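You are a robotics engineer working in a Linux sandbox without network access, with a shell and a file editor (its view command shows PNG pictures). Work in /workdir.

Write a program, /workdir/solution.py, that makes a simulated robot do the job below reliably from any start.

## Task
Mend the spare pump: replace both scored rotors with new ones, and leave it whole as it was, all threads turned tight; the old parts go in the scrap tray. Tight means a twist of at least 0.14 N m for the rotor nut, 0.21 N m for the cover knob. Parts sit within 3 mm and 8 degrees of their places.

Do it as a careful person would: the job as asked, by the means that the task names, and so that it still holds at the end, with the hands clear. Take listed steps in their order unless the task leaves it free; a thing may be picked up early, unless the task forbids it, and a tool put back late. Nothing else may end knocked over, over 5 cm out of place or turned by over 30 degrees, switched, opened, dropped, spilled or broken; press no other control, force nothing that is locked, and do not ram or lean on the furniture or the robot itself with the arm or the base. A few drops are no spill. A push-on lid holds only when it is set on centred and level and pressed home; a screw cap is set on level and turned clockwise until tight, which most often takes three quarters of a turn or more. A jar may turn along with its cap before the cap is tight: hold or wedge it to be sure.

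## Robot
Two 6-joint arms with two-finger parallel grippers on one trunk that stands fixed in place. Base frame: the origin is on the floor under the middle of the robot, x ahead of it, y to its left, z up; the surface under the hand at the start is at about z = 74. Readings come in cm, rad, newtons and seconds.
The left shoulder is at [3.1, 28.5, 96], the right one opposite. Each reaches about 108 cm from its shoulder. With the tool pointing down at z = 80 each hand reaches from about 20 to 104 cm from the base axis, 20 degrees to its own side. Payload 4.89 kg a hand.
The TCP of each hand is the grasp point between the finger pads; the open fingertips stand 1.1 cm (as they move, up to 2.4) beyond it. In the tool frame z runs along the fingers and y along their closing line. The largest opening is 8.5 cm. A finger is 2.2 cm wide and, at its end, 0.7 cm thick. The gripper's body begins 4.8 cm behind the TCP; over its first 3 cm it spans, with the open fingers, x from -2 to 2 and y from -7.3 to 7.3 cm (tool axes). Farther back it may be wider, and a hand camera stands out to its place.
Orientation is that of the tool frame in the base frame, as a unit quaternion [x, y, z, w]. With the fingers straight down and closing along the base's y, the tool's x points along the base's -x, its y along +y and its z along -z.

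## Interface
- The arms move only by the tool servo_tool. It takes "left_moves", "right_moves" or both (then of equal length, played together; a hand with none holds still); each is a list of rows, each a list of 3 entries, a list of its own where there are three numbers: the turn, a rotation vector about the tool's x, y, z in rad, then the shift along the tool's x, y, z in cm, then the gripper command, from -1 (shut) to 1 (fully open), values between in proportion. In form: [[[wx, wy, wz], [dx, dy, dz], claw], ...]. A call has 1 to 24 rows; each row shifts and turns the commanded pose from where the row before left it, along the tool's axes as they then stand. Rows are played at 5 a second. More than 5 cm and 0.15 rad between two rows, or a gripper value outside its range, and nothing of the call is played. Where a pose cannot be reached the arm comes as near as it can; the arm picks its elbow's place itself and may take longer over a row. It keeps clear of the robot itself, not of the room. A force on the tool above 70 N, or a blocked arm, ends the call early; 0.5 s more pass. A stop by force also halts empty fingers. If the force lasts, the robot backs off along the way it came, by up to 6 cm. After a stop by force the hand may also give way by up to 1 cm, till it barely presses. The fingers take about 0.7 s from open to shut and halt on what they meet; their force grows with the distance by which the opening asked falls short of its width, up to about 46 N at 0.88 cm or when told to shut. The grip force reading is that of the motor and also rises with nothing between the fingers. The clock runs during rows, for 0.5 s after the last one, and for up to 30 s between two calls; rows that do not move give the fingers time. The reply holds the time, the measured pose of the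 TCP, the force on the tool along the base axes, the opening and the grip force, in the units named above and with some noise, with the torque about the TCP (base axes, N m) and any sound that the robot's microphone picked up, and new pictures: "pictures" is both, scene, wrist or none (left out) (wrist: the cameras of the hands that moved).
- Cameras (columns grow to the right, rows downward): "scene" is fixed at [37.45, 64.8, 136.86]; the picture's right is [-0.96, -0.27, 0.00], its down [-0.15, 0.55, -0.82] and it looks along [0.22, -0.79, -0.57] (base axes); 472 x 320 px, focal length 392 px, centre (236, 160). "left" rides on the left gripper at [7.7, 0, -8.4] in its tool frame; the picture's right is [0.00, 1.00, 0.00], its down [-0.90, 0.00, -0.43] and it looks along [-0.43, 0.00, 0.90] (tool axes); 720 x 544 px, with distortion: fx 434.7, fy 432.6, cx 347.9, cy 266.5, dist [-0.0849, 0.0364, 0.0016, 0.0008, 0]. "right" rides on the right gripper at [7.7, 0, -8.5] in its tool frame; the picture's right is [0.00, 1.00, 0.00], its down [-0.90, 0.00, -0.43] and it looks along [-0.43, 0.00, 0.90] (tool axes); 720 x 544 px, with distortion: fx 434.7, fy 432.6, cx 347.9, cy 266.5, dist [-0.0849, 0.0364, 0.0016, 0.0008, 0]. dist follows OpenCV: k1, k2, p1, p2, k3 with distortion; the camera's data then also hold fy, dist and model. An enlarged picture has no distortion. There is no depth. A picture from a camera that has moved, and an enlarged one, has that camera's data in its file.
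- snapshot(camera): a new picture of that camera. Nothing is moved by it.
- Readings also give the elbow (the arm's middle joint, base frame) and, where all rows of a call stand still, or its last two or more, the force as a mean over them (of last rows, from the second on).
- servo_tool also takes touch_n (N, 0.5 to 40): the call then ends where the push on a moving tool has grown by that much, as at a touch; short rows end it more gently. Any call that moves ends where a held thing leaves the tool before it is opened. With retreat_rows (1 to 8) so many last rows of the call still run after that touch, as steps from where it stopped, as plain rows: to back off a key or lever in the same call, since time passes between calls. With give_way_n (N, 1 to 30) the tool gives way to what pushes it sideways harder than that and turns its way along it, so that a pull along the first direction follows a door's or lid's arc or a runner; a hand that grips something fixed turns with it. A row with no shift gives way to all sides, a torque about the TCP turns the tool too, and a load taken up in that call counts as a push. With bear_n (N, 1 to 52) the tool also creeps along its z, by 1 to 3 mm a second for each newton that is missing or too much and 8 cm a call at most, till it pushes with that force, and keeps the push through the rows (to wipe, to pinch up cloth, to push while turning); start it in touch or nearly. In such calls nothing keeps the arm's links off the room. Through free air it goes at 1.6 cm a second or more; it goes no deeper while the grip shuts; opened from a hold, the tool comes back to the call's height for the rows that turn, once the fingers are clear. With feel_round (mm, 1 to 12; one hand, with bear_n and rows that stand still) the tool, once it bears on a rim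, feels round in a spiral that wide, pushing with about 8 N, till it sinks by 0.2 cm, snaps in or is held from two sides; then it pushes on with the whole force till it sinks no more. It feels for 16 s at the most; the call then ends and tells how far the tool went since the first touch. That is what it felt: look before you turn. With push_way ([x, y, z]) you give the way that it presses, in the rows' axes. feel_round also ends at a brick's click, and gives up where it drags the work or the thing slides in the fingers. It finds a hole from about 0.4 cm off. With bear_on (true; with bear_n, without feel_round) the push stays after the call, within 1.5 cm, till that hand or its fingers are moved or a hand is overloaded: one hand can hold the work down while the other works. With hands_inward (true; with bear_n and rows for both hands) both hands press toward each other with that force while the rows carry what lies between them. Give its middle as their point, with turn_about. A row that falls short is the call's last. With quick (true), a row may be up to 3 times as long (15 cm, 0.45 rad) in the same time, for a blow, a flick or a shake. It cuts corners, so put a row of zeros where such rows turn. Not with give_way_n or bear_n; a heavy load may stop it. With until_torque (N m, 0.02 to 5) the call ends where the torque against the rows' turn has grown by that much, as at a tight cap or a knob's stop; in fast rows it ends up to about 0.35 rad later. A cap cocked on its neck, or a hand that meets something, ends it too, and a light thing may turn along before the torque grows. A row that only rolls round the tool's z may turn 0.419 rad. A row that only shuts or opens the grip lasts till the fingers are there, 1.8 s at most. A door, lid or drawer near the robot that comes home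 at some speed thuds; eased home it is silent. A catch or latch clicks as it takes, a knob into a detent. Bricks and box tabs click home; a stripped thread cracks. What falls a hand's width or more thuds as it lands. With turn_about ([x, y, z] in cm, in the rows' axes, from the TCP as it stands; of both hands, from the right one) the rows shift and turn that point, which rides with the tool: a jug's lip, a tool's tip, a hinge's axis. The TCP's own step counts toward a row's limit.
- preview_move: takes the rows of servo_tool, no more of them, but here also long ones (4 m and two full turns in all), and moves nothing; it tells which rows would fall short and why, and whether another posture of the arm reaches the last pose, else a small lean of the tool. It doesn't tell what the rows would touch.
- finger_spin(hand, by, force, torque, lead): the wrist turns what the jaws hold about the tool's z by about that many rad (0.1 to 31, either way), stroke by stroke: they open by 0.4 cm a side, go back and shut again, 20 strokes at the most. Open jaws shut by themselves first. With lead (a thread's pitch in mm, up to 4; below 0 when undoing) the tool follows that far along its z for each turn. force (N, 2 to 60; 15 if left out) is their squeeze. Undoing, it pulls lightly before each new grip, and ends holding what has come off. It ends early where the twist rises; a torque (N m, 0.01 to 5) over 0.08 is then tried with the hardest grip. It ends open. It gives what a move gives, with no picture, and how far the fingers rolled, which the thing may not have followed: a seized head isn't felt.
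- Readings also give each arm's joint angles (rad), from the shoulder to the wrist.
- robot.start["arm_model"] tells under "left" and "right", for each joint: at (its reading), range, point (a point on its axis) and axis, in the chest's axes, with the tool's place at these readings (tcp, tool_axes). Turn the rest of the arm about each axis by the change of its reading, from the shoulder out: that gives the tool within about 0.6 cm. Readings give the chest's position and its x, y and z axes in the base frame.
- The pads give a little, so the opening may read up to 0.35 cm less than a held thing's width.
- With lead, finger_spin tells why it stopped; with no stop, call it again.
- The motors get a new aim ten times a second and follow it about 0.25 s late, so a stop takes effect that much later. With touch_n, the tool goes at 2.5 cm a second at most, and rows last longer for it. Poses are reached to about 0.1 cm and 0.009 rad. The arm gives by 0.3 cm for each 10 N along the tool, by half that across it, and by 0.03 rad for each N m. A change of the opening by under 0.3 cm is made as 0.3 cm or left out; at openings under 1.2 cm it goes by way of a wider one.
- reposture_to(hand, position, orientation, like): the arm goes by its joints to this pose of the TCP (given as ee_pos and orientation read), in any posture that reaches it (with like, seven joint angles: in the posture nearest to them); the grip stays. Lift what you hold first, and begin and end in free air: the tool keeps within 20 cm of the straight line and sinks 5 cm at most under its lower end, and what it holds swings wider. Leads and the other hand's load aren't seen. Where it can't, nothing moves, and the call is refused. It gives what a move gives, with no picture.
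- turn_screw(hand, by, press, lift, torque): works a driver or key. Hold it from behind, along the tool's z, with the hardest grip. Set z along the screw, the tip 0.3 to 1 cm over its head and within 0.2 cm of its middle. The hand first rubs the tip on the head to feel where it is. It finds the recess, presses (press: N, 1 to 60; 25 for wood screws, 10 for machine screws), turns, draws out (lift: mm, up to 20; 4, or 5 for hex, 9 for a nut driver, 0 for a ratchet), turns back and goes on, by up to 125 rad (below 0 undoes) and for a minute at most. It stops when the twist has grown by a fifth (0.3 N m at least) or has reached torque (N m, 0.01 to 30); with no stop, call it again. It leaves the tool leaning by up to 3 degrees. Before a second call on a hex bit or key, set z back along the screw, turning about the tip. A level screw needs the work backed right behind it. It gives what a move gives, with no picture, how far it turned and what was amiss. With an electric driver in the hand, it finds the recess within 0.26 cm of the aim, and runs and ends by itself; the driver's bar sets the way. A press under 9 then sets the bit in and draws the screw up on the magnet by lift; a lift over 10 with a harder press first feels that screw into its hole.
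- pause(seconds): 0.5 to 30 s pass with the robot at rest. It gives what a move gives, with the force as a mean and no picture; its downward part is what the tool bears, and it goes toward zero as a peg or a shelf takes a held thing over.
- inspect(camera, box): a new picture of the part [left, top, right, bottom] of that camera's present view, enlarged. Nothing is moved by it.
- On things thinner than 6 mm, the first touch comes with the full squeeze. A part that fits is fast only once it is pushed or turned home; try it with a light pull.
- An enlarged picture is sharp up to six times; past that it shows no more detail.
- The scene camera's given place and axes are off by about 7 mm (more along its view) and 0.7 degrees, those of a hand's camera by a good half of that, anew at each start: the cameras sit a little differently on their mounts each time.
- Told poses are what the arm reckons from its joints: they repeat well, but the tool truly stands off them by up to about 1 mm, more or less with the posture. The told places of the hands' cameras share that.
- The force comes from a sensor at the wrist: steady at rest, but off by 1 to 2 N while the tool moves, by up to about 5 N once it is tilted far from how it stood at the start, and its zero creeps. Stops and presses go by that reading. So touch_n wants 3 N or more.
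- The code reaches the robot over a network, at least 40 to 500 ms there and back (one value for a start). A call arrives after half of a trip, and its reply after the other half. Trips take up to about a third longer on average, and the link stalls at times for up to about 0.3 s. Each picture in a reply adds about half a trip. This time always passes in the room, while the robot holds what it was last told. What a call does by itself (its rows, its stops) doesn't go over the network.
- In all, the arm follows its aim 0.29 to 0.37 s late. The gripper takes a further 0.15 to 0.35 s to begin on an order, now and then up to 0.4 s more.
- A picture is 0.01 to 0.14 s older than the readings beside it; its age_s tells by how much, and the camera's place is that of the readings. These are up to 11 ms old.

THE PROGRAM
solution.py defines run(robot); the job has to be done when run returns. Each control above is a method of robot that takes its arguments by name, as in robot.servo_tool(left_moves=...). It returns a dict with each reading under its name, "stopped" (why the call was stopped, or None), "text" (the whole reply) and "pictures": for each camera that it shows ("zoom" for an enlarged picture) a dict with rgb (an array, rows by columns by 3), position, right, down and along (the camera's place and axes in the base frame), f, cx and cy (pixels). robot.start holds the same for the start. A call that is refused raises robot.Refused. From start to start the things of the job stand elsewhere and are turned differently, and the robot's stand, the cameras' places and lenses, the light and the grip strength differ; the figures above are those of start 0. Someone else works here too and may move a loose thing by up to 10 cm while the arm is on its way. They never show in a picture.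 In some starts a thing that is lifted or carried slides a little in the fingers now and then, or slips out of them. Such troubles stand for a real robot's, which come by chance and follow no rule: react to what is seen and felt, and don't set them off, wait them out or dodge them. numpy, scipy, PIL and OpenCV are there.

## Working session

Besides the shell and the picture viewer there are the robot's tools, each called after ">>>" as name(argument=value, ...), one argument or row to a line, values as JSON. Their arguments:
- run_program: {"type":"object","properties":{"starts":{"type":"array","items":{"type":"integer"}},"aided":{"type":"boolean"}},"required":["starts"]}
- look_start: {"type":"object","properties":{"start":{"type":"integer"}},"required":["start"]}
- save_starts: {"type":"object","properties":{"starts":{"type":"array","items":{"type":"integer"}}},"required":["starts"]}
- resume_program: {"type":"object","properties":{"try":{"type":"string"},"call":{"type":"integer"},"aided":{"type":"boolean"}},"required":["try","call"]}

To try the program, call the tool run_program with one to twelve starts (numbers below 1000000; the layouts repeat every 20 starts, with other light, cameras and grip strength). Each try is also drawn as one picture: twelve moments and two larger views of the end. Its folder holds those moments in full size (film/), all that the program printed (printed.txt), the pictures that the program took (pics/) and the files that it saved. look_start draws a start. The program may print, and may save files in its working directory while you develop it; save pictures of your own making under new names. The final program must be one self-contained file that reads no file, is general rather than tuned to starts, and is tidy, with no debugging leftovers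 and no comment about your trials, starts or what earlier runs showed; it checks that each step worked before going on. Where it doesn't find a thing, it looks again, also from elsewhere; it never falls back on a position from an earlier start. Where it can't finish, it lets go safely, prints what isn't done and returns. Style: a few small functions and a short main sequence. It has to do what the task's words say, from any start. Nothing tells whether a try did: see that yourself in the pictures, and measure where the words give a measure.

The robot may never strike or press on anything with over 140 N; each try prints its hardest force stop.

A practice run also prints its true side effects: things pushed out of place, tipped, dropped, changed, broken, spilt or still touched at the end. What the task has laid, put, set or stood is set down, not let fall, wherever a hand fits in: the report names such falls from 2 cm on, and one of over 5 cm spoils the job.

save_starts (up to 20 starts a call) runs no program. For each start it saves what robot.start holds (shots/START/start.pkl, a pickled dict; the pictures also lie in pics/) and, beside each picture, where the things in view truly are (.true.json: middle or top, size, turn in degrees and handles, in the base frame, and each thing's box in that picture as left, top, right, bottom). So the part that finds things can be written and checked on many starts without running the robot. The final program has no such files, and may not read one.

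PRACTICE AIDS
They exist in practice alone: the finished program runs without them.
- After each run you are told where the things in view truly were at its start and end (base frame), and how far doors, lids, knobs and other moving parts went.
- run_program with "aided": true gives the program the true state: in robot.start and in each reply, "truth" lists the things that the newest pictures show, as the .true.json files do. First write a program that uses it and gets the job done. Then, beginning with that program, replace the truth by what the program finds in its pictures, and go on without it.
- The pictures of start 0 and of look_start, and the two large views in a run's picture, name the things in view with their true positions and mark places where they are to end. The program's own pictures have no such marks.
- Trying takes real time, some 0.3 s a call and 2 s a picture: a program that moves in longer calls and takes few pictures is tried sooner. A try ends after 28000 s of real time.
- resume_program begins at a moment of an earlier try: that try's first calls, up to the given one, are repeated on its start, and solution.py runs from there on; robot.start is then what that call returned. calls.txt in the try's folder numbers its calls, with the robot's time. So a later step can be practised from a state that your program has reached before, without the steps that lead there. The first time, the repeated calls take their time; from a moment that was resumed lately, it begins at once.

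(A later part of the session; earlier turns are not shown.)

```bash
cd /workdir && sed -n 660,1000p prog.py; cat dev.py; cat solution.py
```

```text
def awkwardness(hand, relief, pose, points):
    """How ill a pose suits the arm, and how close it brings these points of the tool to other things."""
    depths = np.clip([relief.depth(carried(pose, points), margin) for margin in (0.2, 0.8, 1.8)], 0, 1)
    wrist = abs(hand.wrist(pose))
    return depths @ (40, 5, 1.5) + 20 * max(0, hand.stretch(pose)) + 0.3 * wrist + 50 * max(0, wrist - 2.5)


def best_grasp(bench, hand, part):
    """The grasp that closes squarely on a part, has room, and lets it be stood upright."""
    kind, relief = part.kind, bench.relief(hand, part)
    any_side = kind.pitch or (kind.shape is LOBES and tilt_of(part.pose) < 0.8)
    square = np.arctan2(part.pose[1, 2], part.pose[0, 2]) if any_side else yaw_of(part.pose)

    def cost(choice):
        pose, width = choice
        hold = inv(pose) @ part.pose
        skew = hold[1, 2] ** 2 + (0 if any_side else hold[1, 0] ** 2)
        return (awkwardness(hand, relief, pose, hand_points(width + PLAY)) + 100 * skew
                + 20 * righting(kind, hold)[1] + 3 * (np.pi - tilt_of(pose)))

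    return min((grasp(part, square + by, lean) for by in AROUND for lean in (*LEANS, -0.6, -0.3, 0, 0.3)), key=cost)


def grip(hand, part, pose, width):
    """Brings the open jaws round a part, centres them on it by a close look unless it is seated, and shuts them."""
    hand.opening = min(8.5, width + PLAY)
    hand.fly(pose)
    if hand.lower(pose, 8) > 0.4:
        raise Mishap(f"something is in the way of the fingers at the {part.kind.name}")
    if not part.seated:
        match, seen = fit([hand.look()], part.kind, [part.pose], 1)
        if match < 0.3:
            raise Mishap(f"the {part.kind.name} isn't between the fingers")
        hand.go(seen @ inv(part.pose) @ pose)
        part.pose = seen
    if abs(hand.jaws(0) - width) > 0.4:
        raise Mishap(f"the fingers missed the {part.kind.name}")


def pick(bench, hand, part):
    """Takes hold of a part where it was last seen, and unscrews it if it is on its thread."""
    kind = part.kind
    if kind.pitch and apart(part.pose, hand.pump @ part.seat) < 0.5 and tilt_of(part.pose) < 0.2:
        unscrew(hand, part)
    else:
        grip(hand, part, *best_grasp(bench, hand, part))
    hold = inv(hand.pose) @ part.pose
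    hand.part, hand.hold, part.seated = part, frame((0, -carried(hold, kind.middle)[1], 0)) @ hold, False


def carry(bench, hand, goal):
    """Takes the held part to over a pose of the tool, no higher than it must, and turns it away from the pump."""
    relief, points = bench.relief(hand, hand.part), hand.load()
    inward = apart(goal, hand.pump) < apart(hand.aim, hand.pump)
    route = hand.line(hand.aim, goal, 2.5) if inward else hand.line(goal, hand.aim, 2.5)[::-1]
    needs = [pose[2, 3] + relief.depth(carried(pose, points), 1.8) + 1.2 for pose in route]
    needs = np.ceil(np.maximum(needs[1:], needs[:-1]))
    levels = np.minimum(np.maximum.accumulate(needs), np.maximum.accumulate(needs[::-1])[::-1])
    for level, leg in groupby(zip(levels, route[1:]), key=lambda one: one[0]):
        hand.go(raised(hand.aim, level - hand.aim[2, 3]), step=1.2)
        hand.play([raised(pose, level - pose[2, 3]) for _, pose in leg])
    hand.go(hand.aim)


def set_down(bench, hand, spots):
    """Sets the held part down, as upright as can be, on whichever of these spots leaves the hand most room."""
    part, relief, points = hand.part, bench.relief(hand, hand.part), hand.load()
    pose = tool((0, 0, 0), 0, righting(part.kind, hand.hold)[0])
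    pose = frame(-np.r_[carried(pose @ hand.hold, part.kind.middle)[:2], carried(pose, points)[:, 2].min()]) @ pose
    goal = min((frame(spot, (0, 0, yaw_of(hand.aim) + by)) @ pose for spot in spots for by in AROUND),
               key=lambda goal: awkwardness(hand, relief, goal, points) + 4 * abs(goal[0, 2])
               + 0.4 * abs(hand.wrist(goal) - hand.wrist(hand.aim)))
    carry(bench, hand, goal)
    hand.lower(goal, 4, 0.6, 1.5)
    part.pose = hand.pose @ hand.hold
    hand.let_go()


def park(bench, hand, *takers):
    """Sets the held part down on a free spot which some other hands reach too."""
    kind = hand.part.kind
    room = max(6, kind.size + 2) + 3 * abs(righting(kind, hand.hold)[0])
    set_down(bench, hand, [bench.free_spot(hand.part, [hand, *takers], room)])


def fetch(bench, hand, part):
    """Ends with a part held upright in this hand, wherever and however it lay."""
    for _ in range(8):
        bench.find(hand, part)
        taker = bench.reaching(part.pose, hand)
        pick(bench, taker, part)
        if taker is hand and (part.kind is OLD or hand.hold[2, 2] < -0.999):
            return
        park(bench, taker, hand)
    raise Mishap(f"the {part.kind.name} can't be stood upright")


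# ---------------------------------------------------------------- threads

def wound(hand, part, way):
    """The grasp on a threaded part from which a whole stroke can be made, clockwise if way is 1."""
    return grasp(part, hand.heading(part.pose) + way * STROKE / 2)[0]


def stroke(hand, part, way, **options):
    """Grips and makes one stroke along the thread; tells whether it got to its end."""
    lead, hand.opening = part.kind.pitch / 2 / np.pi, 0
    part.pose = raised(part.pose, -way * STROKE * lead)
    turns = np.linspace(0, way * STROKE, 16)
    return hand.play([hand.aim @ frame((0, 0, turn * lead), (0, 0, turn)) for turn in turns], **options)


def wind_back(hand, part, way):
    hand.opening = part.kind.width + 1
    hand.go(hand.aim, wound(hand, part, way))


def comes_off(hand):
    """Pulls lightly at the gripped part; tells whether it follows."""
    height = hand.pose[2, 3]
    hand.play([raised(hand.aim, 0.28)] * 2)
    return hand.pose[2, 3] - height > 0.17


def unscrew(hand, part):
    seat = hand.pump @ part.seat
    part.pose = raised(seat, np.clip(part.pose[2, 3] - seat[2, 3], 0, 1.6))
    grip(hand, part, wound(hand, part, -1), part.kind.width)
    for _ in range(12):
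        stroke(hand, part, -1)
        if comes_off(hand):
            part.pose = raised(part.pose, 0.28)
            return
        wind_back(hand, part, -1)
    raise Mishap(f"the {part.kind.name} doesn't come off")


def tighten(hand, part):
    """Turns a part that has run down its thread on, bit by bit, till the twist is well over what is asked."""
    most = 0
    for _ in range(3):
        wind_back(hand, part, 0.3)
        slack = hand.read("ft_torque")[2]
        hand.jaws(0)
        for _ in range(16):
            hand.play([hand.aim @ frame(turn=(0, 0, 0.06))] * 3)
            most = max(most, hand.read("ft_torque")[2] - slack)
            if most > 1.45 * part.kind.tight:
                return
        if most > 1.2 * part.kind.tight:
            return
    raise Mishap(f"the {part.kind.name} doesn't get tight")


def screw_on(hand, part, seat):
    """Runs the held part, which rests on its stud, down the thread and tightens it."""
    part.pose = raised(seat, 0.75)
    stroke(hand, part, 1, until_torque=0.1)
    if comes_off(hand):
        raise Mishap(f"the {part.kind.name}'s thread didn't catch")
    hand.part = None
    for strokes in range(2, 13):
        wind_back(hand, part, 1)
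        if not stroke(hand, part, 1, until_torque=0.1):
            break
    if not 4 < strokes < 12:
        raise Mishap(f"the {part.kind.name} doesn't run down its thread as it should")
    part.pose = seat
    tighten(hand, part)


# ---------------------------------------------------------------- the steps

def get_bearings(bench, _):
    """Finds the pump, the new rotors, the tray and whatever else lies about."""
    for aside in 0, 5, -4:
        views = bench.survey(aside)
        pump = find_pump(views)
        if pump is not None:
            break
    else:
        raise Mishap("the pump isn't to be seen")
    for hand in bench.hands[::-1]:
        calibrate(bench.use(hand), pump)
    for part in bench.knobs + [bench.cover] + bench.nuts + bench.old:
        part.pose, part.seated = hand.pump @ part.seat, True
    for part in [bench.tray] + bench.new:
        part.pose = next(iter(bench.leads(views, part)), None)
        if part.pose is None:
            bench.find(hand, part)
    known = cv2.dilate(np.uint8(bench.relief(hand).heights > hand.table + 0.2), np.ones((41, 41)))
    bare = np.any([view.shows("table", Relief(TABLE).points) for view in views], 0)
    free = cv2.morphologyEx(bare | known, cv2.MORPH_OPEN, np.ones((9, 9)))
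    bench.clutter = 1.5 * Relief.CELL * cv2.distanceTransform(1 - free, cv2.DIST_L2, 5)


def take_off(bench, part):
    """Takes a part off the pump and sees that it has come to lie on the table."""
    hand = bench.nearest(bench.hands[0].pump @ part.seat)
    for _ in range(4):
        bench.find(hand, part)
        if part.kind.bottom(part.pose) < hand.table + 0.3:
            return
        taker = bench.reaching(part.pose, hand)
        pick(bench, taker, part)
        park(bench, taker, hand)
    raise Mishap(f"the {part.kind.name} doesn't stay on the table")


def note_shafts(bench, _):
    """Reads off the old rotors how the shafts are turned."""
    hand = bench.use(bench.nearest(bench.tray.pose))
    for old, new in zip(bench.old, bench.new):
        seat = hand.pump @ old.seat
        match, seen = fit([hand.look(tool(seat[:3, 3]))], OLD, [seat @ turn for turn in OLD.rests[:24]], 0.3)
        if match < LIKELY:
            raise Mishap("a scored rotor isn't to be seen on its shaft")
        old.seat = new.seat = turned(old.seat, (0, 0, yaw_of(seen) - yaw_of(seat)))
        old.pose = hand.pump @ old.seat


def scrap(bench, part):
    """Lays an old rotor in the tray and sees that it is there."""
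    hand, tray = bench.nearest(bench.tray.pose), bench.tray
    bench.find(hand, tray)
    fetch(bench, hand, part)
    set_down(bench, hand, [carried(tray.pose, (0, y, 0.4)) for y in (3.8, -3.8)])
    bench.find(hand, tray)
    bench.find(hand, part)
    if (np.abs(carried(inv(tray.pose) @ part.pose, OLD.points)) > (7.4, 8.4, 5)).any():
        raise Mishap("the scored rotor isn't in the tray")


def put_on(bench, part):
    """Brings a part to its seat, feels that it goes home, and screws it tight if it has a thread."""
    kind, seat = part.kind, bench.hands[0].pump @ part.seat
    hand = bench.nearest(seat, part.pose) if kind is NEW else bench.nearest(seat)
    fetch(bench, hand, part)
    seat = hand.pump @ part.seat
    wrist = STROKE / 2 if kind.pitch else wrap(hand.wrist(seat @ inv(hand.hold)), np.pi)
    goal = tool((0, 0, 0), hand.heading(seat) + wrist)
    goal = frame(seat[:3, 3] + (0, 0, 0.75 if kind.pitch else 0) - carried(goal, hand.hold[:3, 3])) @ goal
    carry(bench, hand, goal)
    if hand.lower(goal, 4, 1.3, 0.6) > 0.4:
        hand.play([hand.aim] * 5, bear_n=10, feel_round=4)
        if hand.pose[2, 3] > goal[2, 3] + 1:
            raise Mishap(f"the {kind.name} doesn't go on")
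    if kind.pitch:
        screw_on(hand, part, seat)
    part.pose, part.seated = seat, True
    hand.let_go()


def draw_back(bench):
    """Sets down whatever is held and takes the hands up."""
    for hand in bench.hands:
        if hand.part:
            park(bench, hand)
        elif hand.aim[2, 3] < hand.table + CRUISE - 1:
            hand.let_go()


def persist(bench, step, part=None):
    """Tries a step till it works, each time from how things then are; tells whether it did."""
    for _ in range(8):
        try:
            draw_back(bench)
            step(bench, part)
            return True
        except (Mishap, bench.hands[0].robot.Refused) as mishap:
            print(f"Mishap: {mishap}.")
            if part:
                part.seated = False
    return False


def hands_clear(bench, _):
    bench.use(None)


def run(robot):
    bench = Bench(robot)
    steps = ([(get_bearings, None)] + [(take_off, part) for part in bench.knobs + [bench.cover] + bench.nuts]
             + [(note_shafts, None)] + [(scrap, part) for part in bench.old]
             + [(put_on, part) for part in bench.new + bench.nuts + [bench.cover] + bench.knobs])
    while steps and persist(bench, *steps[0]):
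        steps.pop(0)
    persist(bench, hands_clear)
    for step, part in steps:
        print("Not done:", step.__name__.replace("_", " "), f"({part.kind.name})" if part else "")
"""Practice wrapper: logs everything prog.py does into log.txt; prints only a short digest."""
import sys, inspect, pickle, traceback, builtins, time, os, resource
import numpy as np, cv2
import prog as P
np.set_printoptions(precision=2,suppress=True,linewidth=220,legacy='1.25')
LOG=open('log.txt','w'); DIG=[]; S=dict(n=0,t=0,truth=[],bench=None,hook=None,tag='',truths={})
POSES={}
NAME={'cover':'pump cover'}
def log(*a): builtins.print(*a,file=LOG,flush=True)
def dig(*a):
    s=f"[{S['n']} {S['t']:.0f}s] "+' '.join(map(str,a)); DIG.append(s); log('##',s)
    if sum('to be seen' in x for x in DIG)>=2 and 'Mishap' in s: raise SystemExit
P.print=dig
def chain():
    f=inspect.currentframe(); c=[]
    while f:
        if f.f_code.co_filename.endswith('prog.py') and f.f_code.co_name not in('run','persist','play','<listcomp>','<genexpr>'): c.append(f.f_code.co_name)
        f=f.f_back
    return '>'.join(c[::-1][-3:])
def ps(p): return f"{p[:3,3]} y{np.degrees(P.yaw_of(p)):.1f} t{np.degrees(P.tilt_of(p)):.1f}"
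def true_of(kind,pose):
    T=[t for t in S['truth'] if t['name']==NAME.get(kind.name,kind.name) and 'centre' in t]
    if not T: return ''
    mid=P.carried(pose,kind.middle)
    t=min(T,key=lambda t:np.linalg.norm(t['centre']-mid))
    return f"| d{mid-t['centre']} dy{np.degrees(P.wrap(P.yaw_of(pose)+np.pi/2*(kind.shape is P.LOBES)-np.radians(t['yaw']),np.pi)) if not kind.pitch else 0:.0f} T{t['tilt']}"
class Robot:
    def __init__(s,r):
        s.r=r; s.start=dict(r.start); s.Refused=r.Refused
        if len(s.start.get('pictures') or {})<3:
            z=pickle.load(open('/workdir/shots/0/start.pkl','rb')); s.start['pictures']=z['pictures']; s.start.setdefault('arm_model',z['arm_model'])
    def __getattr__(s,name):
        def call(**kw):
            if S['hook']: kw=S['hook'](name,kw) or kw
            dropped=False
            if name=='servo_tool' and S.get('fuse') is not None:
                key=[k for k in kw if k.endswith('moves')][0]; rows=kw[key]
                if S['fuse']<len(rows):
                    claw=min(1,(S['gap']+0.7)/4.25-1); kw={key:[[a,b,c if i<S['fuse'] else claw] for i,(a,b,c) in enumerate(rows)]}; dropped=True; S['fuse']=None
                else: S['fuse']-=len(rows)
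            if dropped:
                s.r.servo_tool(**kw); S['n']+=1; kw={key:[[[0,0,0],[0,0,0],claw]]*2+[[[0,0,0],[0,0,0],-1]]*5}; log('DROP')
            r=getattr(s.r,name)(**kw); S['n']+=1; S['t']=r.get('time_s',S['t'])
            if r.get('truth'):
                S['truth']=r['truth']
                if name=='snapshot': S['truths'][S['n']]=r['truth']
            if name=='servo_tool':
                side='left' if 'left_moves' in kw else 'right'
                p=P.frame(r[side+'_ee_pos'],P.Rotation.from_quat(r[side+'_orientation']).as_rotvec())
                h=[h for h in S['bench'].hands if h.side==side][0]
                o={k:v for k,v in kw.items() if not k.endswith('moves') and k!='pictures'}
                extra=[l[:150] for l in r['text'].split('\n') if not l.startswith(('time_s','left_','right_','chest','left joints','right joints','stopped'))]
                log(f"{S['n']:3d} {S['t']:6.1f} {side[0]} {chain()} x{len(kw[side+'_moves'])} {p[:3,3]} y{np.degrees(P.yaw_of(p)):.1f} t{180-np.degrees(P.tilt_of(p)):.1f} e{p[:3,3]-h.aim[:3,3]} F{np.array(r[side+'_force'])} Tz{r[side+'_ft_torque'][2]} g{r[side+'_finger_gap']} w{r[side+'_joint angles'][6]:.2f}",o or '',(r['stopped'] or '')[15:110],extra or '')
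            else:
                if name=='snapshot':
                    h=[h for h in S['bench'].hands if h.side==kw['camera']][0]; POSES[S['n']]=(h.pose,h.mount)
                log(f"{S['n']:3d} {S['t']:6.1f} {name} {kw if name!='preview_move' else ''} {chain()}")
            return r
        return call
def wrap_fn(owner,name,after):
    f=getattr(owner,name)
    def g(*a,**k):
        r=f(*a,**k); after(r,*a,**k); return r
    g.__name__=name; setattr(owner,name,g)
def fitlog(r,vs,kind,*a,**k):
    if 'calibrate' in chain() or r[0]<0.3 and 'recognise' in chain(): return
    log(f"      fit{len(vs)} {kind.name} {r[0]:.2f} c{np.mean([v.shares(kind,r[1]) for v in vs],0)} {ps(r[1])} {true_of(kind,r[1])}")
wrap_fn(P,'fit',fitlog)
wrap_fn(P.Bench,'__init__',lambda r,b,*a: S.update(bench=b))
ls0=P.least_squares
def ls(f,x,**k):
    r=ls0(f,x,**k); m=f(r.x)[:-6]; S['cal']=f'rms {np.sqrt((m*m).mean()):.2f} worst {np.abs(m).max():.2f} x {r.x[:3]} {r.x[3:6]*1000}'; return r
P.least_squares=ls
def cal(r,h,*a):
    log('      calres',S['cal'])
    log('      mount',h.side,h.mount[:3,3].round(3).tolist(),P.rotvec(h.mount).round(5).tolist(),'pump',ps(h.pump))
wrap_fn(P,'calibrate',cal)
def state(b):
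    return dict(hands=[{k:v for k,v in h.__dict__.items() if k not in('robot','reply','part')}|dict(part=b.parts.index(h.part) if h.part else None) for h in b.hands],
        parts=[{k:v for k,v in p.__dict__.items() if k!='kind'} for p in b.parts],other={k:np.float16(v) for k,v in b.__dict__.items() if k=='clutter'})
def restore(b,st):
    for h,d in zip(b.hands,st['hands']): h.__dict__.update(d); h.part=b.parts[d['part']] if d['part'] is not None else None
    for p,d in zip(b.parts,st['parts']): p.__dict__.update(d)
    b.__dict__.update({k:np.float32(v) for k,v in st['other'].items()})
carry0=P.carry
def carry(b,h,goal):
    rng=S.get('rng')
    if rng is not None and rng.random()<S['p'].get(h.part.kind.name,0) and S.get('dropped',{}).get(S['tag'],0)<2:
        S['fuse']=int(rng.integers(2,36)); S['gap']=float(h.read('finger_gap'))
    try: carry0(b,h,goal)
    except P.Mishap: S.setdefault('dropped',{}); S['dropped'][S['tag']]=S['dropped'].get(S['tag'],0)+1; raise
    finally: S['fuse']=None
P.carry=carry
def drops(robot,seed=0,**p):
    S['rng']=np.random.default_rng([seed,int(abs(robot.start['left_ee_pos'][0]*robot.start['right_ee_pos'][1])*1000)]); S['p']={k.replace('_',' '):v for k,v in p.items()}
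STATES={}; FINDS=[]
find0=P.Bench.find
def find(b,h,p):
    if not p.seated: FINDS.append((S['n'],b.parts.index(p),b.hands.index(h),pickle.loads(pickle.dumps(state(b)|dict(other={})))))
    find0(b,h,p)
    if not p.seated: log('      found',p.kind.name,ps(p.pose),true_of(p.kind,p.pose))
P.Bench.find=find
persist0=P.persist
def save(): pickle.dump(POSES,open('poses.pkl','wb')); pickle.dump(STATES,open('states.pkl','wb')); pickle.dump((FINDS,S['truths']),open('finds.pkl','wb'))
def persist(b,step,p=None):
    name=step.__name__+(f' {b.parts.index(p)}' if p else '')
    if S.get('skip'):
        if name!=S['skip']: return True
        S['skip']=None; restore(b,S['state'])
    if S.get('stop')==name: raise SystemExit
    log('=====',name,p.kind.name if p else '','after call',S['n']); STATES[name]=(S['n'],pickle.loads(pickle.dumps(state(b)))); S['tag']=name; save()
    return persist0(b,step,p)
P.persist=persist
def resume(run,name):
    n,S['state']=pickle.load(open(f'/workdir/runs/{run}/states.pkl','rb'))[name]; S['skip']=name; S['n']=n
def run(robot,body=None):
    t=time.process_time()
    try: (body or P.run)(Robot(robot)); dig('END')
    except BaseException as e: log(traceback.format_exc()); dig('EXC in',S['tag'],repr(e)[:200])
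    save()
    builtins.print(' '.join(d.replace('Mishap: the ','').replace(' slipped out of the fingers.','~')[:170] for d in DIG[-20:]),f'cpu {time.process_time()-t:.0f} mem {resource.getrusage(0).ru_maxrss>>10}')

def manual(robot,run,name,poses):
    """Builds the state of an unlogged run: poses maps part index -> (x,y) on the table; all others are seated."""
    import off; here=os.getcwd(); os.chdir('/workdir')
    hs=off.hands(run); b=P.Bench(robot); fs=off.files(run)
    for h in b.hands:
        n=[f[0] for f in fs if f[1]==h.side][0]; st=off.sh.pic(run,0,h.side)
        h.mount=NOMINAL@hs[h.side].mount; h.pump=hs[h.side].pump
    views=[hs[s].view(n) for n,s in fs[:6]]
    for i,p in enumerate(b.parts):
        if i in poses: p.pose=P.frame((*poses[i][:2],74),(0,0,np.radians(poses[i][2]) if len(poses[i])>2 else 0))
        elif p.seat is not None: p.pose,p.seated=h.pump@p.seat,True
    known=cv2.dilate(np.uint8(b.relief(h).heights>h.table+0.2),np.ones((41,41)))
    bare=np.any([v.shows('table',P.Relief(74).points) for v in views],0)
    b.clutter=0.3*cv2.distanceTransform(1-cv2.morphologyEx(bare|known,cv2.MORPH_OPEN,np.ones((9,9))),cv2.DIST_L2,5)
    S['state']=state(b); S['skip']=name; os.chdir(here)
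NOMINAL=P.frame((7.7,0,-8.45),(-0.349,-0.349,1.542))
import sys; sys.path.insert(0,'/workdir')
import dev
def run(robot):
    dev.drops(robot,1,cover_knob=0.55,rotor_nut=0.55,cover=0.5,new_rotor=0.55,scored_rotor=0.5)
    dev.run(robot)
```

```bash
cd /workdir && ls runs | tail -30; ls runs/021_start1; cat t36.py; cat off.py; cat sh.py; cat at.py; cat lg.sh
```

```text
017_start6
017_start7
017_start8
017_start9
018_start100
018_start101
018_start102
018_start103
018_start106
018_start110
018_start112
018_start114
018_start115
018_start116
018_start118
018_start119
019_start116
020_start100
021_start0
021_start1
021_start10
021_start12
021_start14
021_start15
021_start16
021_start18
021_start19
021_start3
021_start8
021_start9
calls.txt
film
film.png
finds.pkl
log.txt
pics
poses.pkl
printed.txt
solution.py
states.pkl
import re,glob,numpy as np
seen=set()
for f in sorted(glob.glob('runs/0[12][1789]_*/log.txt')):
    if '011_' in f: continue
    fits=[]
    for l in open(f):
        if 'snapshot' in l: fits=[]; n=l.split()[0]
        m=re.match(r' +fit(\d) (\D+) (0\.\d+) c\[([^\]]*)\] (.*?) \|',l)
        if m: fits.append(m.groups())
        m=re.match(r' +found (\D+) (\[.*?\]) (y\S+) (t\S+) \| d\[(.*?)\] dy\S+ T(\d+)',l)
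        if m and fits:
            c=[x for x in fits if x[4].endswith(m.group(3)+' '+m.group(4))] or [max(fits,key=lambda x:x[2])]
            c=max(c,key=lambda x:x[2]); d=np.linalg.norm(np.array(m.group(5).split(),float)); key=(f,m.group(1),round(d),m.group(6))
            if (c[0]=='3' or d>0.35 or abs(float(m.group(4)[1:])-int(m.group(6)))>2) and key not in seen and 'tray' not in l:
                seen.add(key); print(f[5:8],f[14:-8],n,c[0],m.group(1)[-5:],c[2],c[3],'z',m.group(2).split()[-1][:-1] or m.group(2).split()[-2],m.group(4),'T'+m.group(6),f'{d:.1f}','BAD' if d>0.5 else '')
"""Offline replay of an unlogged run's pictures."""
import prog as P, numpy as np, glob, os, sh, pickle, cv2, json
np.set_printoptions(precision=2,suppress=True,linewidth=200)
def told(d): return np.r_[np.transpose([d[k] for k in ("right","down","along","position")]),[[0,0,0,1]]]
def files(run): return sorted((int(f.split('_')[0]),f.split('_')[1][:-4]) for f in map(os.path.basename,glob.glob(f'runs/{run}/pics/*.png')) if not f.startswith('000'))
class H:
    def __init__(s,run,side,fs): s.run,s.side,s.fs,s.mount,s.sign=run,side,list(fs),np.eye(4),1 if side=='left' else -1
    def go(s,*a): pass
    def look(s,pose=None): return s.view(s.fs.pop(0)[0])
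    def view(s,n): d=sh.pic(s.run,n,s.side); return P.View(d,told(d)@s.mount)
    @property
    def table(s): return s.pump[2,3]
def hands(run):
    fs=files(run); hs={'right':H(run,'right',fs[6:13]),'left':H(run,'left',fs[13:20])}
    c=f'runs/{run}/cal.pkl'
    if not os.path.exists(c):
        pump=P.find_pump([hs[s].view(n) for n,s in fs[:6]])
        for h in hs.values(): P.calibrate(h,pump)
        pickle.dump({k:(h.mount,h.pump) for k,h in hs.items()},open(c,'wb'))
    for k,v in pickle.load(open(c,'rb')).items(): hs[k].mount,hs[k].pump=v
    return hs
def ps(p): return f"{p[:3,3]} y{np.degrees(P.yaw_of(p)):.1f} t{np.degrees(P.tilt_of(p)):.1f}"
import pickle,cv2,numpy as np
def load(p):
    S=pickle.load(open(p if p.endswith('.pkl') else f'runs/{p}/shots.pkl','rb'))
    for s in S:
        s['pic']['rgb']=cv2.imdecode(s['pic']['rgb'],cv2.IMREAD_COLOR)
    return S

import json
def pic(run,n,side='right'):
    f=f'runs/{run}/pics/{n:03d}_{side}'
    d=json.load(open(f+'.json')); d['rgb']=cv2.imread(f+'.png')[:,:,::-1].copy(); return d

import glob,os,re
def pics(run):
    """call number -> (file index, side)"""
    fs=[os.path.basename(f)[:-4] for f in glob.glob(f'runs/{run}/pics/*.png')]
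    fs=sorted((int(f.split('_')[0]),f.split('_')[1]) for f in fs if not f.startswith('000'))
    ns=[int(l.split()[0]) for l in open(f'runs/{run}/log.txt') if re.match(r' *\d+ +\d+\.\d snapshot',l)]
    return dict(zip(ns,fs[len(fs)-len(ns):]))
"""at.py out run:call ... : montage of the pictures taken at or after these calls"""
import sys,sh,mont,cv2
ims=[]
for a in sys.argv[2:]:
    run,n=a.split(':'); run=run if '_' in run else sys.argv[1]+'_start'+run; M=sh.pics(run); n=min(k for k in M if k>=int(n)); i,side=M[n]
    m=cv2.imread(f'runs/{run}/pics/{i:03d}_{side}.png')[::-1,::-1].copy(); m=cv2.resize(m,None,fx=0.55,fy=0.55,interpolation=cv2.INTER_AREA)
    cv2.putText(m,f'{run[4:]} {n}',(4,14),0,0.5,(0,255,255),1,cv2.LINE_AA); ims.append(m)
mont.mont(ims,'v/a.png',3)
#!/bin/bash
# lg.sh run from to  : compact log between calls
awk -v a=$2 -v b=$3 '{n=$1+0; if ($1 ~ /^[0-9]+$/) cur=n; if (cur>=a && cur<=b) print}' runs/$1/log.txt | sed 's/take_off>//; s/put_on>//; s/pull>//; s/fetch>//; s/(left hand): //; s/(right hand): //; s/the force on the tool changed by as much as.*/TOUCH/; s/  */ /g' | cut -c1-${4:-200}
```

```bash
cd /workdir && for d in runs/021_start*; do echo "== $d"; cat $d/printed.txt | cut -c1-900; done
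```

```text
== runs/021_start0
[137 337s] cover~ [209 553s] rotor nut~ [227 590s] rotor nut~ [266 668s] scored rotor~ [423 1039s] cover~ [440 1072s] cover~ [531 1255s] cover isn't to be seen. [542 1310s] cover isn't between the fingers. [633 1495s] cover isn't to be seen. [633 1495s] EXC in put_on 7 SystemExit() cpu 211 mem 295
== runs/021_start1
[116 265s] cover knob~ [168 401s] rotor nut~ [224 532s] rotor nut~ [288 638s] new rotor~ [300 692s] Mishap: something is in the way of the fingers at the new rotor. [311 741s] Mishap: something is in the way of the fingers at the new rotor. [322 789s] Mishap: something is in the way of the fingers at the new rotor. [333 838s] Mishap: something is in the way of the fingers at the new rotor. [344 886s] Mishap: something is in the way of the fingers at the new rotor. [355 935s] Mishap: something is in the way of the fingers at the new rotor. [366 983s] Mishap: something is in the way of the fingers at the new rotor. [369 990s] Not done: put on (new rotor) [369 990s] Not done: put on (new rotor) [369 990s] Not done: put on (rotor nut) [369 990s] Not done: put on (rotor nut) [369 990s] Not done: put on (cover) [369 990s] Not done: put on (cover knob) [369 990s] Not done: put on (cover knob) [
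== runs/021_start10
[139 318s] Mishap: something is in the way of the fingers at the cover. [150 340s] Mishap: something is in the way of the fingers at the cover. [228 549s] rotor nut~ [248 584s] scored rotor~ [305 679s] new rotor~ [338 766s] new rotor~ [355 795s] new rotor~ [367 844s] new rotor isn't between the fingers. [379 893s] new rotor isn't between the fingers. [390 943s] Mishap: something is in the way of the fingers at the new rotor. [402 992s] new rotor isn't between the fingers. [414 1041s] new rotor isn't between the fingers. [425 1092s] Mishap: something is in the way of the fingers at the new rotor. [428 1097s] Not done: put on (new rotor) [428 1097s] Not done: put on (rotor nut) [428 1097s] Not done: put on (rotor nut) [428 1097s] Not done: put on (cover) [428 1097s] Not done: put on (cover knob) [428 1097s] Not done: put on (cover knob) [428 1097s] END cpu 1300 mem 282
== runs/021_start12
[176 460s] right arm was stopped: out of reach. [183 476s] right arm was stopped: out of reach. [190 490s] right arm was stopped: out of reach. [197 505s] right arm was stopped: out of reach. [204 520s] right arm was stopped: out of reach. [211 535s] right arm was stopped: out of reach. [218 549s] right arm was stopped: out of reach. [219 552s] Not done: take off (rotor nut) [219 552s] Not done: take off (rotor nut) [219 552s] Not done: note shafts  [219 552s] Not done: scrap (scored rotor) [219 552s] Not done: scrap (scored rotor) [219 552s] Not done: put on (new rotor) [219 552s] Not done: put on (new rotor) [219 552s] Not done: put on (rotor nut) [219 552s] Not done: put on (rotor nut) [219 552s] Not done: put on (cover) [219 552s] Not done: put on (cover knob) [219 552s] Not done: put on (cover knob) [219 552s] END cpu 75 mem 288
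== runs/021_start14
[117 291s] cover knob~ [136 330s] cover~ [258 631s] scored rotor~ [328 789s] new rotor~ [342 845s] fingers missed the new rotor. [533 1355s] cover knob~ [579 1485s] END cpu 354 mem 286
== runs/021_start15
[113 277s] cover knob~ [133 322s] cover~ [163 417s] rotor nut~ [225 566s] rotor nut~ [241 597s] scored rotor~ [299 704s] new rotor~ [351 800s] rotor nut~ [366 828s] rotor nut~ [422 969s] rotor nut~ [437 997s] rotor nut~ [445 1012s] rotor nut isn't between the fingers. [523 1190s] cover knob~ [675 1564s] END cpu 57 mem 293
== runs/021_start16
[132 316s] cover~ [231 583s] scored rotor~ [264 640s] scored rotor~ [287 694s] scored rotor~ [415 960s] rotor nut~ [463 1087s] Mishap: something is in the way of the fingers at the cover. [470 1101s] Mishap: something is in the way of the fingers at the cover. [477 1115s] Mishap: something is in the way of the fingers at the cover. [484 1129s] Mishap: something is in the way of the fingers at the cover. [491 1143s] Mishap: something is in the way of the fingers at the cover. [498 1157s] Mishap: something is in the way of the fingers at the cover. [505 1172s] Mishap: something is in the way of the fingers at the cover. [512 1186s] Mishap: something is in the way of the fingers at the cover. [515 1193s] Not done: put on (cover) [515 1193s] Not done: put on (cover knob) [515 1193s] Not done: put on (cover knob) [515 1193s] END cpu 56 mem 295
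== runs/021_start18
[217 572s] rotor nut~ [228 598s] Mishap: something is in the way of the fingers at the rotor nut. [239 621s] Mishap: something is in the way of the fingers at the rotor nut. [250 643s] Mishap: something is in the way of the fingers at the rotor nut. [261 666s] Mishap: something is in the way of the fingers at the rotor nut. [272 689s] Mishap: something is in the way of the fingers at the rotor nut. [283 712s] Mishap: something is in the way of the fingers at the rotor nut. [294 736s] Mishap: something is in the way of the fingers at the rotor nut. [297 743s] Not done: take off (rotor nut) [297 743s] Not done: note shafts  [297 743s] Not done: scrap (scored rotor) [297 743s] Not done: scrap (scored rotor) [297 743s] Not done: put on (new rotor) [297 743s] Not done: put on (new rotor) [297 743s] Not done: put on (rotor nut) [297 743s] Not done: put on (rotor nut) [297 743s] Not done: put o
== runs/021_start19
[114 277s] cover knob~ [206 521s] rotor nut~ [247 593s] scored rotor~ [292 698s] new rotor~ [306 722s] new rotor~ [317 740s] new rotor~ [397 895s] rotor nut~ [455 1035s] rotor nut~ [479 1076s] rotor nut's thread didn't catch. [483 1083s] rotor nut~ [687 1548s] cover knob~ [723 1621s] cover knob~ [809 1814s] END cpu 180 mem 293
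== runs/021_start3
[144 351s] cover~ [227 604s] rotor nut~ [245 639s] scored rotor~ [262 669s] scored rotor~ [353 872s] new rotor~ [398 984s] new rotor~ [434 1056s] rotor nut~ [447 1080s] rotor nut~ [551 1347s] fingers missed the cover. [565 1376s] fingers missed the cover. [579 1406s] fingers missed the cover. [593 1434s] fingers missed the cover. [607 1463s] fingers missed the cover. [621 1493s] fingers missed the cover. [635 1522s] fingers missed the cover. [649 1552s] fingers missed the cover. [652 1560s] Not done: put on (cover) [652 1560s] Not done: put on (cover knob) [652 1560s] Not done: put on (cover knob) [652 1560s] END cpu 214 mem 293
== runs/021_start8
[166 451s] rotor nut~ [242 605s] rotor nut isn't to be seen. [316 760s] rotor nut isn't to be seen. [316 760s] EXC in take_off 5 SystemExit() cpu 75 mem 293
== runs/021_start9
[112 266s] cover knob~ [128 298s] cover~ [248 575s] scored rotor~ [371 832s] rotor nut~ [412 900s] rotor nut~ [503 1097s] cover knob~ [524 1141s] cover knob~ [648 1445s] END cpu 62 mem 293
```

```bash
cd /workdir && ls -t t*.py | head -8; cat $(ls -t t*.py | sed -n 2p); python t36.py 2>/dev/null | tail -70
```

```text
t36.py
t35.py
t34.py
t33.py
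touches.py
t32.py
t30.py
t31.py
from off import *
import mont
ims=[]
for run,side,n,at in (('018_start114','right',504,(61.5,1.2)),('018_start114','right',508,(61.5,1.2)),('018_start116','left',464,(63.6,16.3)),('018_start116','left',487,(63.6,16.3)),('018_start100','left',501,(81.9,24.5)),('018_start100','left',480,(59.5,14.5))):
    h=hands(run)[side]; v=h.view(n); d=sh.pic(run,n,side)
    rgb=cv2.undistort(np.float32(d['rgb']),v.lens,np.array(d['dist']))
    r,g,b=np.log(cv2.GaussianBlur(rgb,None,1.5)+10).transpose(2,0,1)
    rosy,yellow,light=(t-np.median(t[b-r>0.3]) for t in (r-g,g-b,(r+g+b)/3))
    u,w=np.int32(v.project(np.r_[at,75.5])); sl=np.s_[max(0,w-60):w+60,max(0,u-60):u+60]
    tab=(rosy+yellow<0.12)&(rgb.min(2)>0)
    print(run,n,'table light pct',np.percentile(light[tab],[0.1,1,5]),'crop min',light[sl].min())
    row=[np.uint8(rgb[sl][...,::-1]),np.dstack([np.uint8(v.colours['black'][sl])*255]*3),cv2.applyColorMap(np.uint8(np.clip(-light[sl]*200,0,255)),cv2.COLORMAP_JET),cv2.applyColorMap(np.uint8(np.clip((rosy+yellow)[sl]*320,0,255)),cv2.COLORMAP_JET)]
    ims+=[cv2.resize(x,(200,200),interpolation=0) for x in row]
mont.mont(ims,'v/a.png',8)
017 13 270 3 rotor 0.68 0.84 0.31 z 74.42 t0.0 T0 0.1 
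017 13 453 3  knob 0.67 0.47 0.   z 74.79 t77.2 T78 0.0 
017 2 209 1 r nut 0.64 0.83 0.02 z 82.99 t0.0 T0 0.7 BAD
017 5 260 3 rotor 0.62 0.81 0.05 z 79.36 t0.0 T0 0.1 
017 8 271 3 rotor 0.69 0.84 0.31 z 74.47 t0.0 T0 0.1 
019 116 6 3  knob 0.76 0.84 0.   z 78.61 t179.5 T180 0.2 
019 116 26 3  knob 0.66 0.93 0.03 z 75.49 t89.2 T90 0.2 
021 0 217 3 r nut 0.69 0.72 0.01 z 81.8 t0.0 T0 0.1 
021 0 538 3 cover 0.43 0.73 0.51 z 78.37 t64.5 T61 13.5 BAD
021 1 124 3  knob 0.59 0.94 0.06 z 74.78 t77.4 T77 0.1 
021 1 297 3 rotor 0.57 0.95 0.65 z 75.38 t58.3 T0 30.5 BAD
021 1 308 3 rotor 0.52 0.78 0.54 z 75.65 t75.0 T0 33.2 BAD
021 1 319 3 rotor 0.51 0.84 0.58 z 75.54 t73.0 T0 38.9 BAD
021 1 330 3 rotor 0.49 0.91 0.56 z 75.57 t76.4 T0 40.5 BAD
021 1 352 3 rotor 0.50 0.9  0.54 z 75.57 t75.8 T0 40.5 BAD
021 10 136 3 cover 0.69 0.97 0.11 z 74.31 t0.0 T4 0.1 
021 10 198 1 r nut 0.79 0.6 0.  z 73.92 t0.0 T0 1.7 BAD
021 10 232 1 r nut 0.83 0.43 0.   z 73.92 t0.0 T0 20.4 BAD
021 10 254 1 rotor 0.69 0.81 0.   z 73.92 t0.0 T0 13.1 BAD
021 10 272 1 rotor 0.63 0.78 0.01 z 74.32 t0.0 T0 24.1 BAD
021 10 314 3 rotor 0.54 0.95 0.83 z 79.23 t0.0 T0 15.4 BAD
021 10 342 1 rotor 0.61 0.75 0.04 z 73.92 t0.0 T0 1.8 BAD
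021 10 363 3 rotor 0.49 0.96 0.79 z 75.5 t80.0 T0 17.2 BAD
021 10 375 3 rotor 0.48 0.95 0.79 z 75.94 t99.7 T0 18.4 BAD
021 10 410 3 rotor 0.49 0.94 0.77 z 75.94 t99.9 T0 18.6 BAD
021 12 140 3 cover 0.65 0.93 0.17 z 77.54 t154.7 T26 1.4 BAD
021 12 175 3 r nut 0.62 0.91 0.15 z 82.75 t87.4 T90 0.1 
021 14 268 3 rotor 0.54 0.69 0.   z 75.66 t87.7 T90 0.2 
021 14 336 3 rotor 0.44 0.67 0.56 z 81.61 t100.2 T0 5.6 BAD
021 14 350 3 rotor 0.63 0.75 0.01 z 74.36 t0.0 T0 0.4 
021 15 121 3  knob 0.70 0.8  0.08 z 74.75 t79.0 T78 0.2 
021 15 167 1 r nut 0.64 0.88 0.06 z 82.86 t0.0 T0 0.8 BAD
021 15 531 3  knob 0.68 0.94 0.17 z 78.46 t179.8 T180 0.0 
021 15 551 3  knob 0.63 0.97 0.05 z 75.39 t89.8 T90 0.1 
021 16 140 3 cover 0.72 0.93 0.12 z 74.31 t0.0 T3 0.1 
021 16 274 3 rotor 0.62 0.81 0.04 z 79.26 t0.0 T0 0.0 
021 18 225 3 r nut 0.59 0.56 0.08 z 81.51 t94.7 T90 1.1 BAD
021 18 236 3 r nut 0.65 0.7  0.02 z 80.48 t92.9 T90 0.1 
021 19 257 3 rotor 0.54 0.68 0.   z 75.44 t88.0 T0 9.7 BAD
021 19 281 3 rotor 0.58 0.82 0.2  z 75.49 t89.0 T0 7.7 BAD
021 19 310 1 rotor 0.72 0.85 0.01 z 73.97 t0.0 T0 2.2 BAD
021 19 325 3 rotor 0.61 0.7 0.  z 75.57 t88.1 T0 7.6 BAD
021 19 459 1 r nut 0.80 0.57 0.   z 73.89 t0.0 T180 0.1 
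021 19 570 3  knob 0.67 0.97 0.19 z 74.75 t77.8 T78 0.1 
021 19 635 3  knob 0.70 0.71 0.01 z 78.4 t179.8 T180 0.1 
021 19 655 3  knob 0.66 0.85 0.01 z 74.67 t77.3 T77 0.1 
021 19 715 3  knob 0.64 0.83 0.08 z 74.94 t82.9 T83 0.1 
021 3 135 3 cover 0.59 0.89 0.38 z 81.68 t0.0 T0 0.2 
021 3 152 3 cover 0.57 0.94 0.03 z 76.91 t180.0 T180 0.1 
021 3 278 3 rotor 0.56 0.73 0.   z 75.66 t89.9 T90 0.2 
021 3 361 3 rotor 0.67 0.78 0.01 z 75.75 t89.8 T90 0.3 
021 3 406 3 rotor 0.56 0.88 0.55 z 81.93 t0.0 T0 0.1 
021 3 545 3 cover 0.56 0.93 0.05 z 76.35 t0.0 T180 2.3 BAD
021 9 258 3 rotor 0.62 0.8  0.15 z 75.97 t89.4 T90 0.1 
021 9 511 3  knob 0.69 0.94 0.28 z 74.74 t77.5 T77 0.0 
021 9 532 3  knob 0.59 0.93 0.06 z 78.49 t179.0 T43 8.8 BAD
021 9 552 3  knob 0.62 0.95 0.05 z 75.38 t89.6 T90 0.1 
```

```bash
cd /workdir && ./lg.sh 021_start12 140 178 330 | grep -v "fit" | tail -32; ./lg.sh 021_start16 456 465 260
```

```text
150 379.9 r unscrew>wind_back>go x19 [71.47 -2.26 85.76] y-144.8 t0.2 e[ 0. -0. 0.01] F[ 0.3 -0.4 0.8] Tz-0.02 g3.15 w2.90 
151 384.2 r pick>unscrew>stroke x16 [71.48 -2.26 85.88] y-172.5 t0.2 e[ 0.01 -0. 0.04] F[ 0.2 -0.5 0.9] Tz-0.03 g2.18 w-2.90 
152 385.4 r pick>unscrew>comes_off x2 [71.48 -2.26 85.88] y-172.5 t0.2 e[ 0.01 -0. -0.24] F[ 0.9 0. -7.5] Tz0.01 g2.18 w-2.90 
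153 391.3 r unscrew>wind_back>go x19 [71.47 -2.24 85.84] y-144.8 t0.3 e[ 0. 0.02 -0.01] F[-0.2 -0.6 0.6] Tz-0.02 g3.15 w2.90 
154 395.6 r pick>unscrew>stroke x16 [71.45 -2.27 85.97] y-172.7 t0.2 e[-0.02 -0.01 0.03] F[-0.2 -0.4 0.7] Tz-0.01 g2.15 w-2.90 
155 396.7 r pick>unscrew>comes_off x2 [71.45 -2.27 85.97] y-172.7 t0.1 e[-0.02 -0.01 -0.25] F[ 0.6 0.5 -7.2] Tz0.04 g2.15 w-2.90 
156 402.5 r unscrew>wind_back>go x19 [71.46 -2.24 85.92] y-145.0 t0.1 e[-0.01 0.02 -0.02] F[-0.2 -0.7 0.4] Tz-0.01 g3.15 w2.90 
157 406.8 r pick>unscrew>stroke x16 [71.51 -2.26 86.06] y-172.7 t0.1 e[ 0.04 -0.01 0.03] F[ 0.2 -0.5 0.7] Tz-0.02 g2.15 w-2.90 
158 407.9 r pick>unscrew>comes_off x2 [71.51 -2.26 86.06] y-172.5 t0.1 e[ 0.04 -0.01 -0.25] F[ 0.8 -0.1 -7.1] Tz0.0 g2.15 w-2.90 
159 413.7 r unscrew>wind_back>go x19 [71.5 -2.25 86.1 ] y-144.9 t0.2 e[0.03 0.01 0.07] F[ 0.2 -0.2 0.7] Tz-0.02 g3.15 w2.90 
160 418.0 r pick>unscrew>stroke x16 [71.51 -2.24 86.21] y-172.2 t0.2 e[0.04 0.02 0.08] F[ 0.6 -0.4 2.8] Tz-0.03 g2.18 w-2.91 
161 419.1 r pick>unscrew>comes_off x2 [71.51 -2.24 86.21] y-172.4 t0.3 e[ 0.04 0.02 -0.2 ] F[ 1. -0.1 -5.3] Tz0.02 g2.18 w-2.91 
162 424.4 r unscrew>wind_back>go x19 [71.42 -2.28 86.11] y-144.8 t0.3 e[-0.05 -0.02 -0.02] F[ 0. -0.4 0.2] Tz-0.01 g3.18 w2.90 
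163 428.8 r pick>unscrew>stroke x16 [71.45 -2.25 86.21] y-172.5 t0.3 e[-0.02 0.01 -0. ] F[ 0.5 -0.3 -0.1] Tz-0.01 g2.18 w-2.90 
164 429.9 r pick>unscrew>comes_off x2 [71.44 -2.24 86.5 ] y-172.5 t0.4 e[-0.03 0.02 0.01] F[ 0.3 -0.2 0. ] Tz-0.03 g2.18 w-2.90 
165 431.4 r set_down>carry>go x4 [71.45 -2.26 89.04] y-172.5 t0.4 e[-0.02 0. 0.04] F[ 0.7 -0.5 -0.4] Tz-0.02 g2.18 w-2.90 
DROP
167 435.3 r park>set_down>carry x7 [66.7 -7.07 88.96] y176.2 t0.3 e[ 0. -0.03 -0.04] F[0.6 0.3 0.8] Tz-0.06 g0.0 w-2.75 
## [167 435s] Mishap: the rotor nut slipped out of the fingers.
168 436.6 r draw_back>let_go>jaws x1 [66.7 -7.07 88.96] y176.3 t0.3 e[ 0. -0.03 -0.04] F[0. 0.4 1.1] Tz-0.05 g1.48 w-2.75 
169 438.1 r draw_back>let_go>go x4 [66.69 -7.05 93.55] y176.2 t0.3 e[-0.01 -0.01 0.01] F[ 0.5 -0.1 0.4] Tz-0.02 g1.48 w-2.75 
170 442.0 r look>fly>go x12 [66.67 -7.06 93.55] y0.1 t0.3 e[-0.06 -0. 0.01] F[ 0. -0.1 0.4] Tz-0.01 g8.51 w0.33 
171 442.0 snapshot {'camera': 'right'} find>look
172 444.9 r look>fly>go x8 [66.76 -7.1 93.55] y-91.7 t0.2 e[ 0.04 -0.04 0.01] F[0. 0.2 0.1] Tz-0.02 g8.51 w1.93 
173 444.9 snapshot {'camera': 'right'} find>look
174 448.2 r look>fly>go x12 [66.78 -7.1 93.58] y91.5 t0.2 e[ 0.05 -0.04 0.04] F[-0.1 0. -0.1] Tz-0.02 g8.51 w-1.27 
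175 448.2 snapshot {'camera': 'right'} find>look
 found rotor nut [70.21 -4.69 82.75] y30.3 t87.4 | d[ 0.04 0.08 -0.02] dy0 T90
176 460.3 r grip>fly>go x11 [71.1 -4.04 93.6 ] y35.1 t31.4 e[-0.39 -0.25 0.06] F[ 0.4 1. -0.5] Tz0.02 g3.66 w-0.19 ['right hand out of reach, approached as far as the arm can: row 10 (row 10: joint 3 at its end (1 is at the shoulder); short by 0.5 cm and 0.052 rad)']
## [176 460s] Mishap: the right arm was stopped: out of reach.
177 463.7 r look>fly>go x9 [70.67 -4.4 93.47] y-0.0 t0.3 e[-0.07 -0.08 -0.07] F[0.5 0. 1.1] Tz-0.01 g8.51 w0.35 
178 463.7 snapshot {'camera': 'right'} find>look
456 1071.2 r let_go>jaws x1 [66.54 -1.81 85.58] y59.9 t0.3 e[ 0.03 -0.04 0. ] F[ 0.3 -0.8 0.6] Tz0.0 g3.68 w-0.64 
457 1073.0 r let_go>go x5 [66.49 -1.76 93.48] y59.8 t0.1 e[-0.02 0.01 -0.02] F[ 0.1 -0.7 0.2] Tz0.0 g3.68 w-0.64 
===== put_on 7 cover after call 457
458 1076.0 r use>fly>go x11 [ 52.08 -36.03 104.02] y0.3 t0.2 e[ 0.08 -0.03 0.02] F[ 0.1 -0.7 1.1] Tz0.01 g3.68 w-0.17 
459 1079.6 l look>fly>go x10 [56.01 3.94 93.49] y-0.3 t0.1 e[-0.13 -0. -0.04] F[-0.3 0.7 0.1] Tz0.0 g8.53 w0.43 
460 1079.6 snapshot {'camera': 'left'} find>look
 fit1 cover 0.36 c[0.52 0.77] [74.58 0.5 74.03] y134.6 t0.0 | d[18.48 -3.5 -0.3 ] dy65 T3
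 fit1 cover 0.40 c[0.6 0.61] [72.43 -1.82 74.03] y109.6 t0.0 | d[16.33 -5.82 -0.3 ] dy40 T3
 fit1 cover 0.35 c[0.6 0.55] [68.46 0.01 79.33] y77.4 t0.0 | d[12.36 -3.99 5. ] dy7 T3
 fit1 cover 0.58 c[0.98 0.09] [56.23 3.96 74.03] y69.4 t0.0 | d[ 0.13 -0.04 -0.3 ] dy-1 T3
 found cover [56.23 3.96 74.03] y69.4 t0.0 | d[ 0.13 -0.04 -0.3 ] dy-1 T3
461 1083.0 l grip>fly>go x7 [56.18 3.95 93.52] y54.3 t0.0 e[-0.06 -0.01 -0.01] F[0. 0.4 0. ] Tz-0.03 g5.31 w1.38 
462 1084.6 l grip>lower>go x4 [56.18 3.91 82.33] y54.3 t0.0 e[-0.05 -0.05 -0.02] F[-0.4 0.8 0.8] Tz0.0 g5.31 w1.38 
463 1087.0 l pick>grip>lower x11 [56.17 3.92 79.36] y54.2 t0.3 e[-0.06 -0.05 2.02] F[-1.7 1.9 2.5] Tz-0.01 g5.31 w1.38 {'touch_n': 8} 9 TOUCH
## [463 1087s] Mishap: something is in the way of the fingers at the cover.
464 1088.4 l draw_back>let_go>jaws x1 [55.8 4.17 79.25] y54.4 t0.3 e[-0.43 0.21 -0.11] F[-10.4 8.1 -0.7] Tz0.06 g6.67 w1.38 
465 1090.6 l draw_back>let_go>go x7 [56.21 3.97 93.54] y54.3 t0.0 e[-0.02 0.01 0.01] F[ 0.3 0. -0.1] Tz-0.04 g6.84 w1.38 
```

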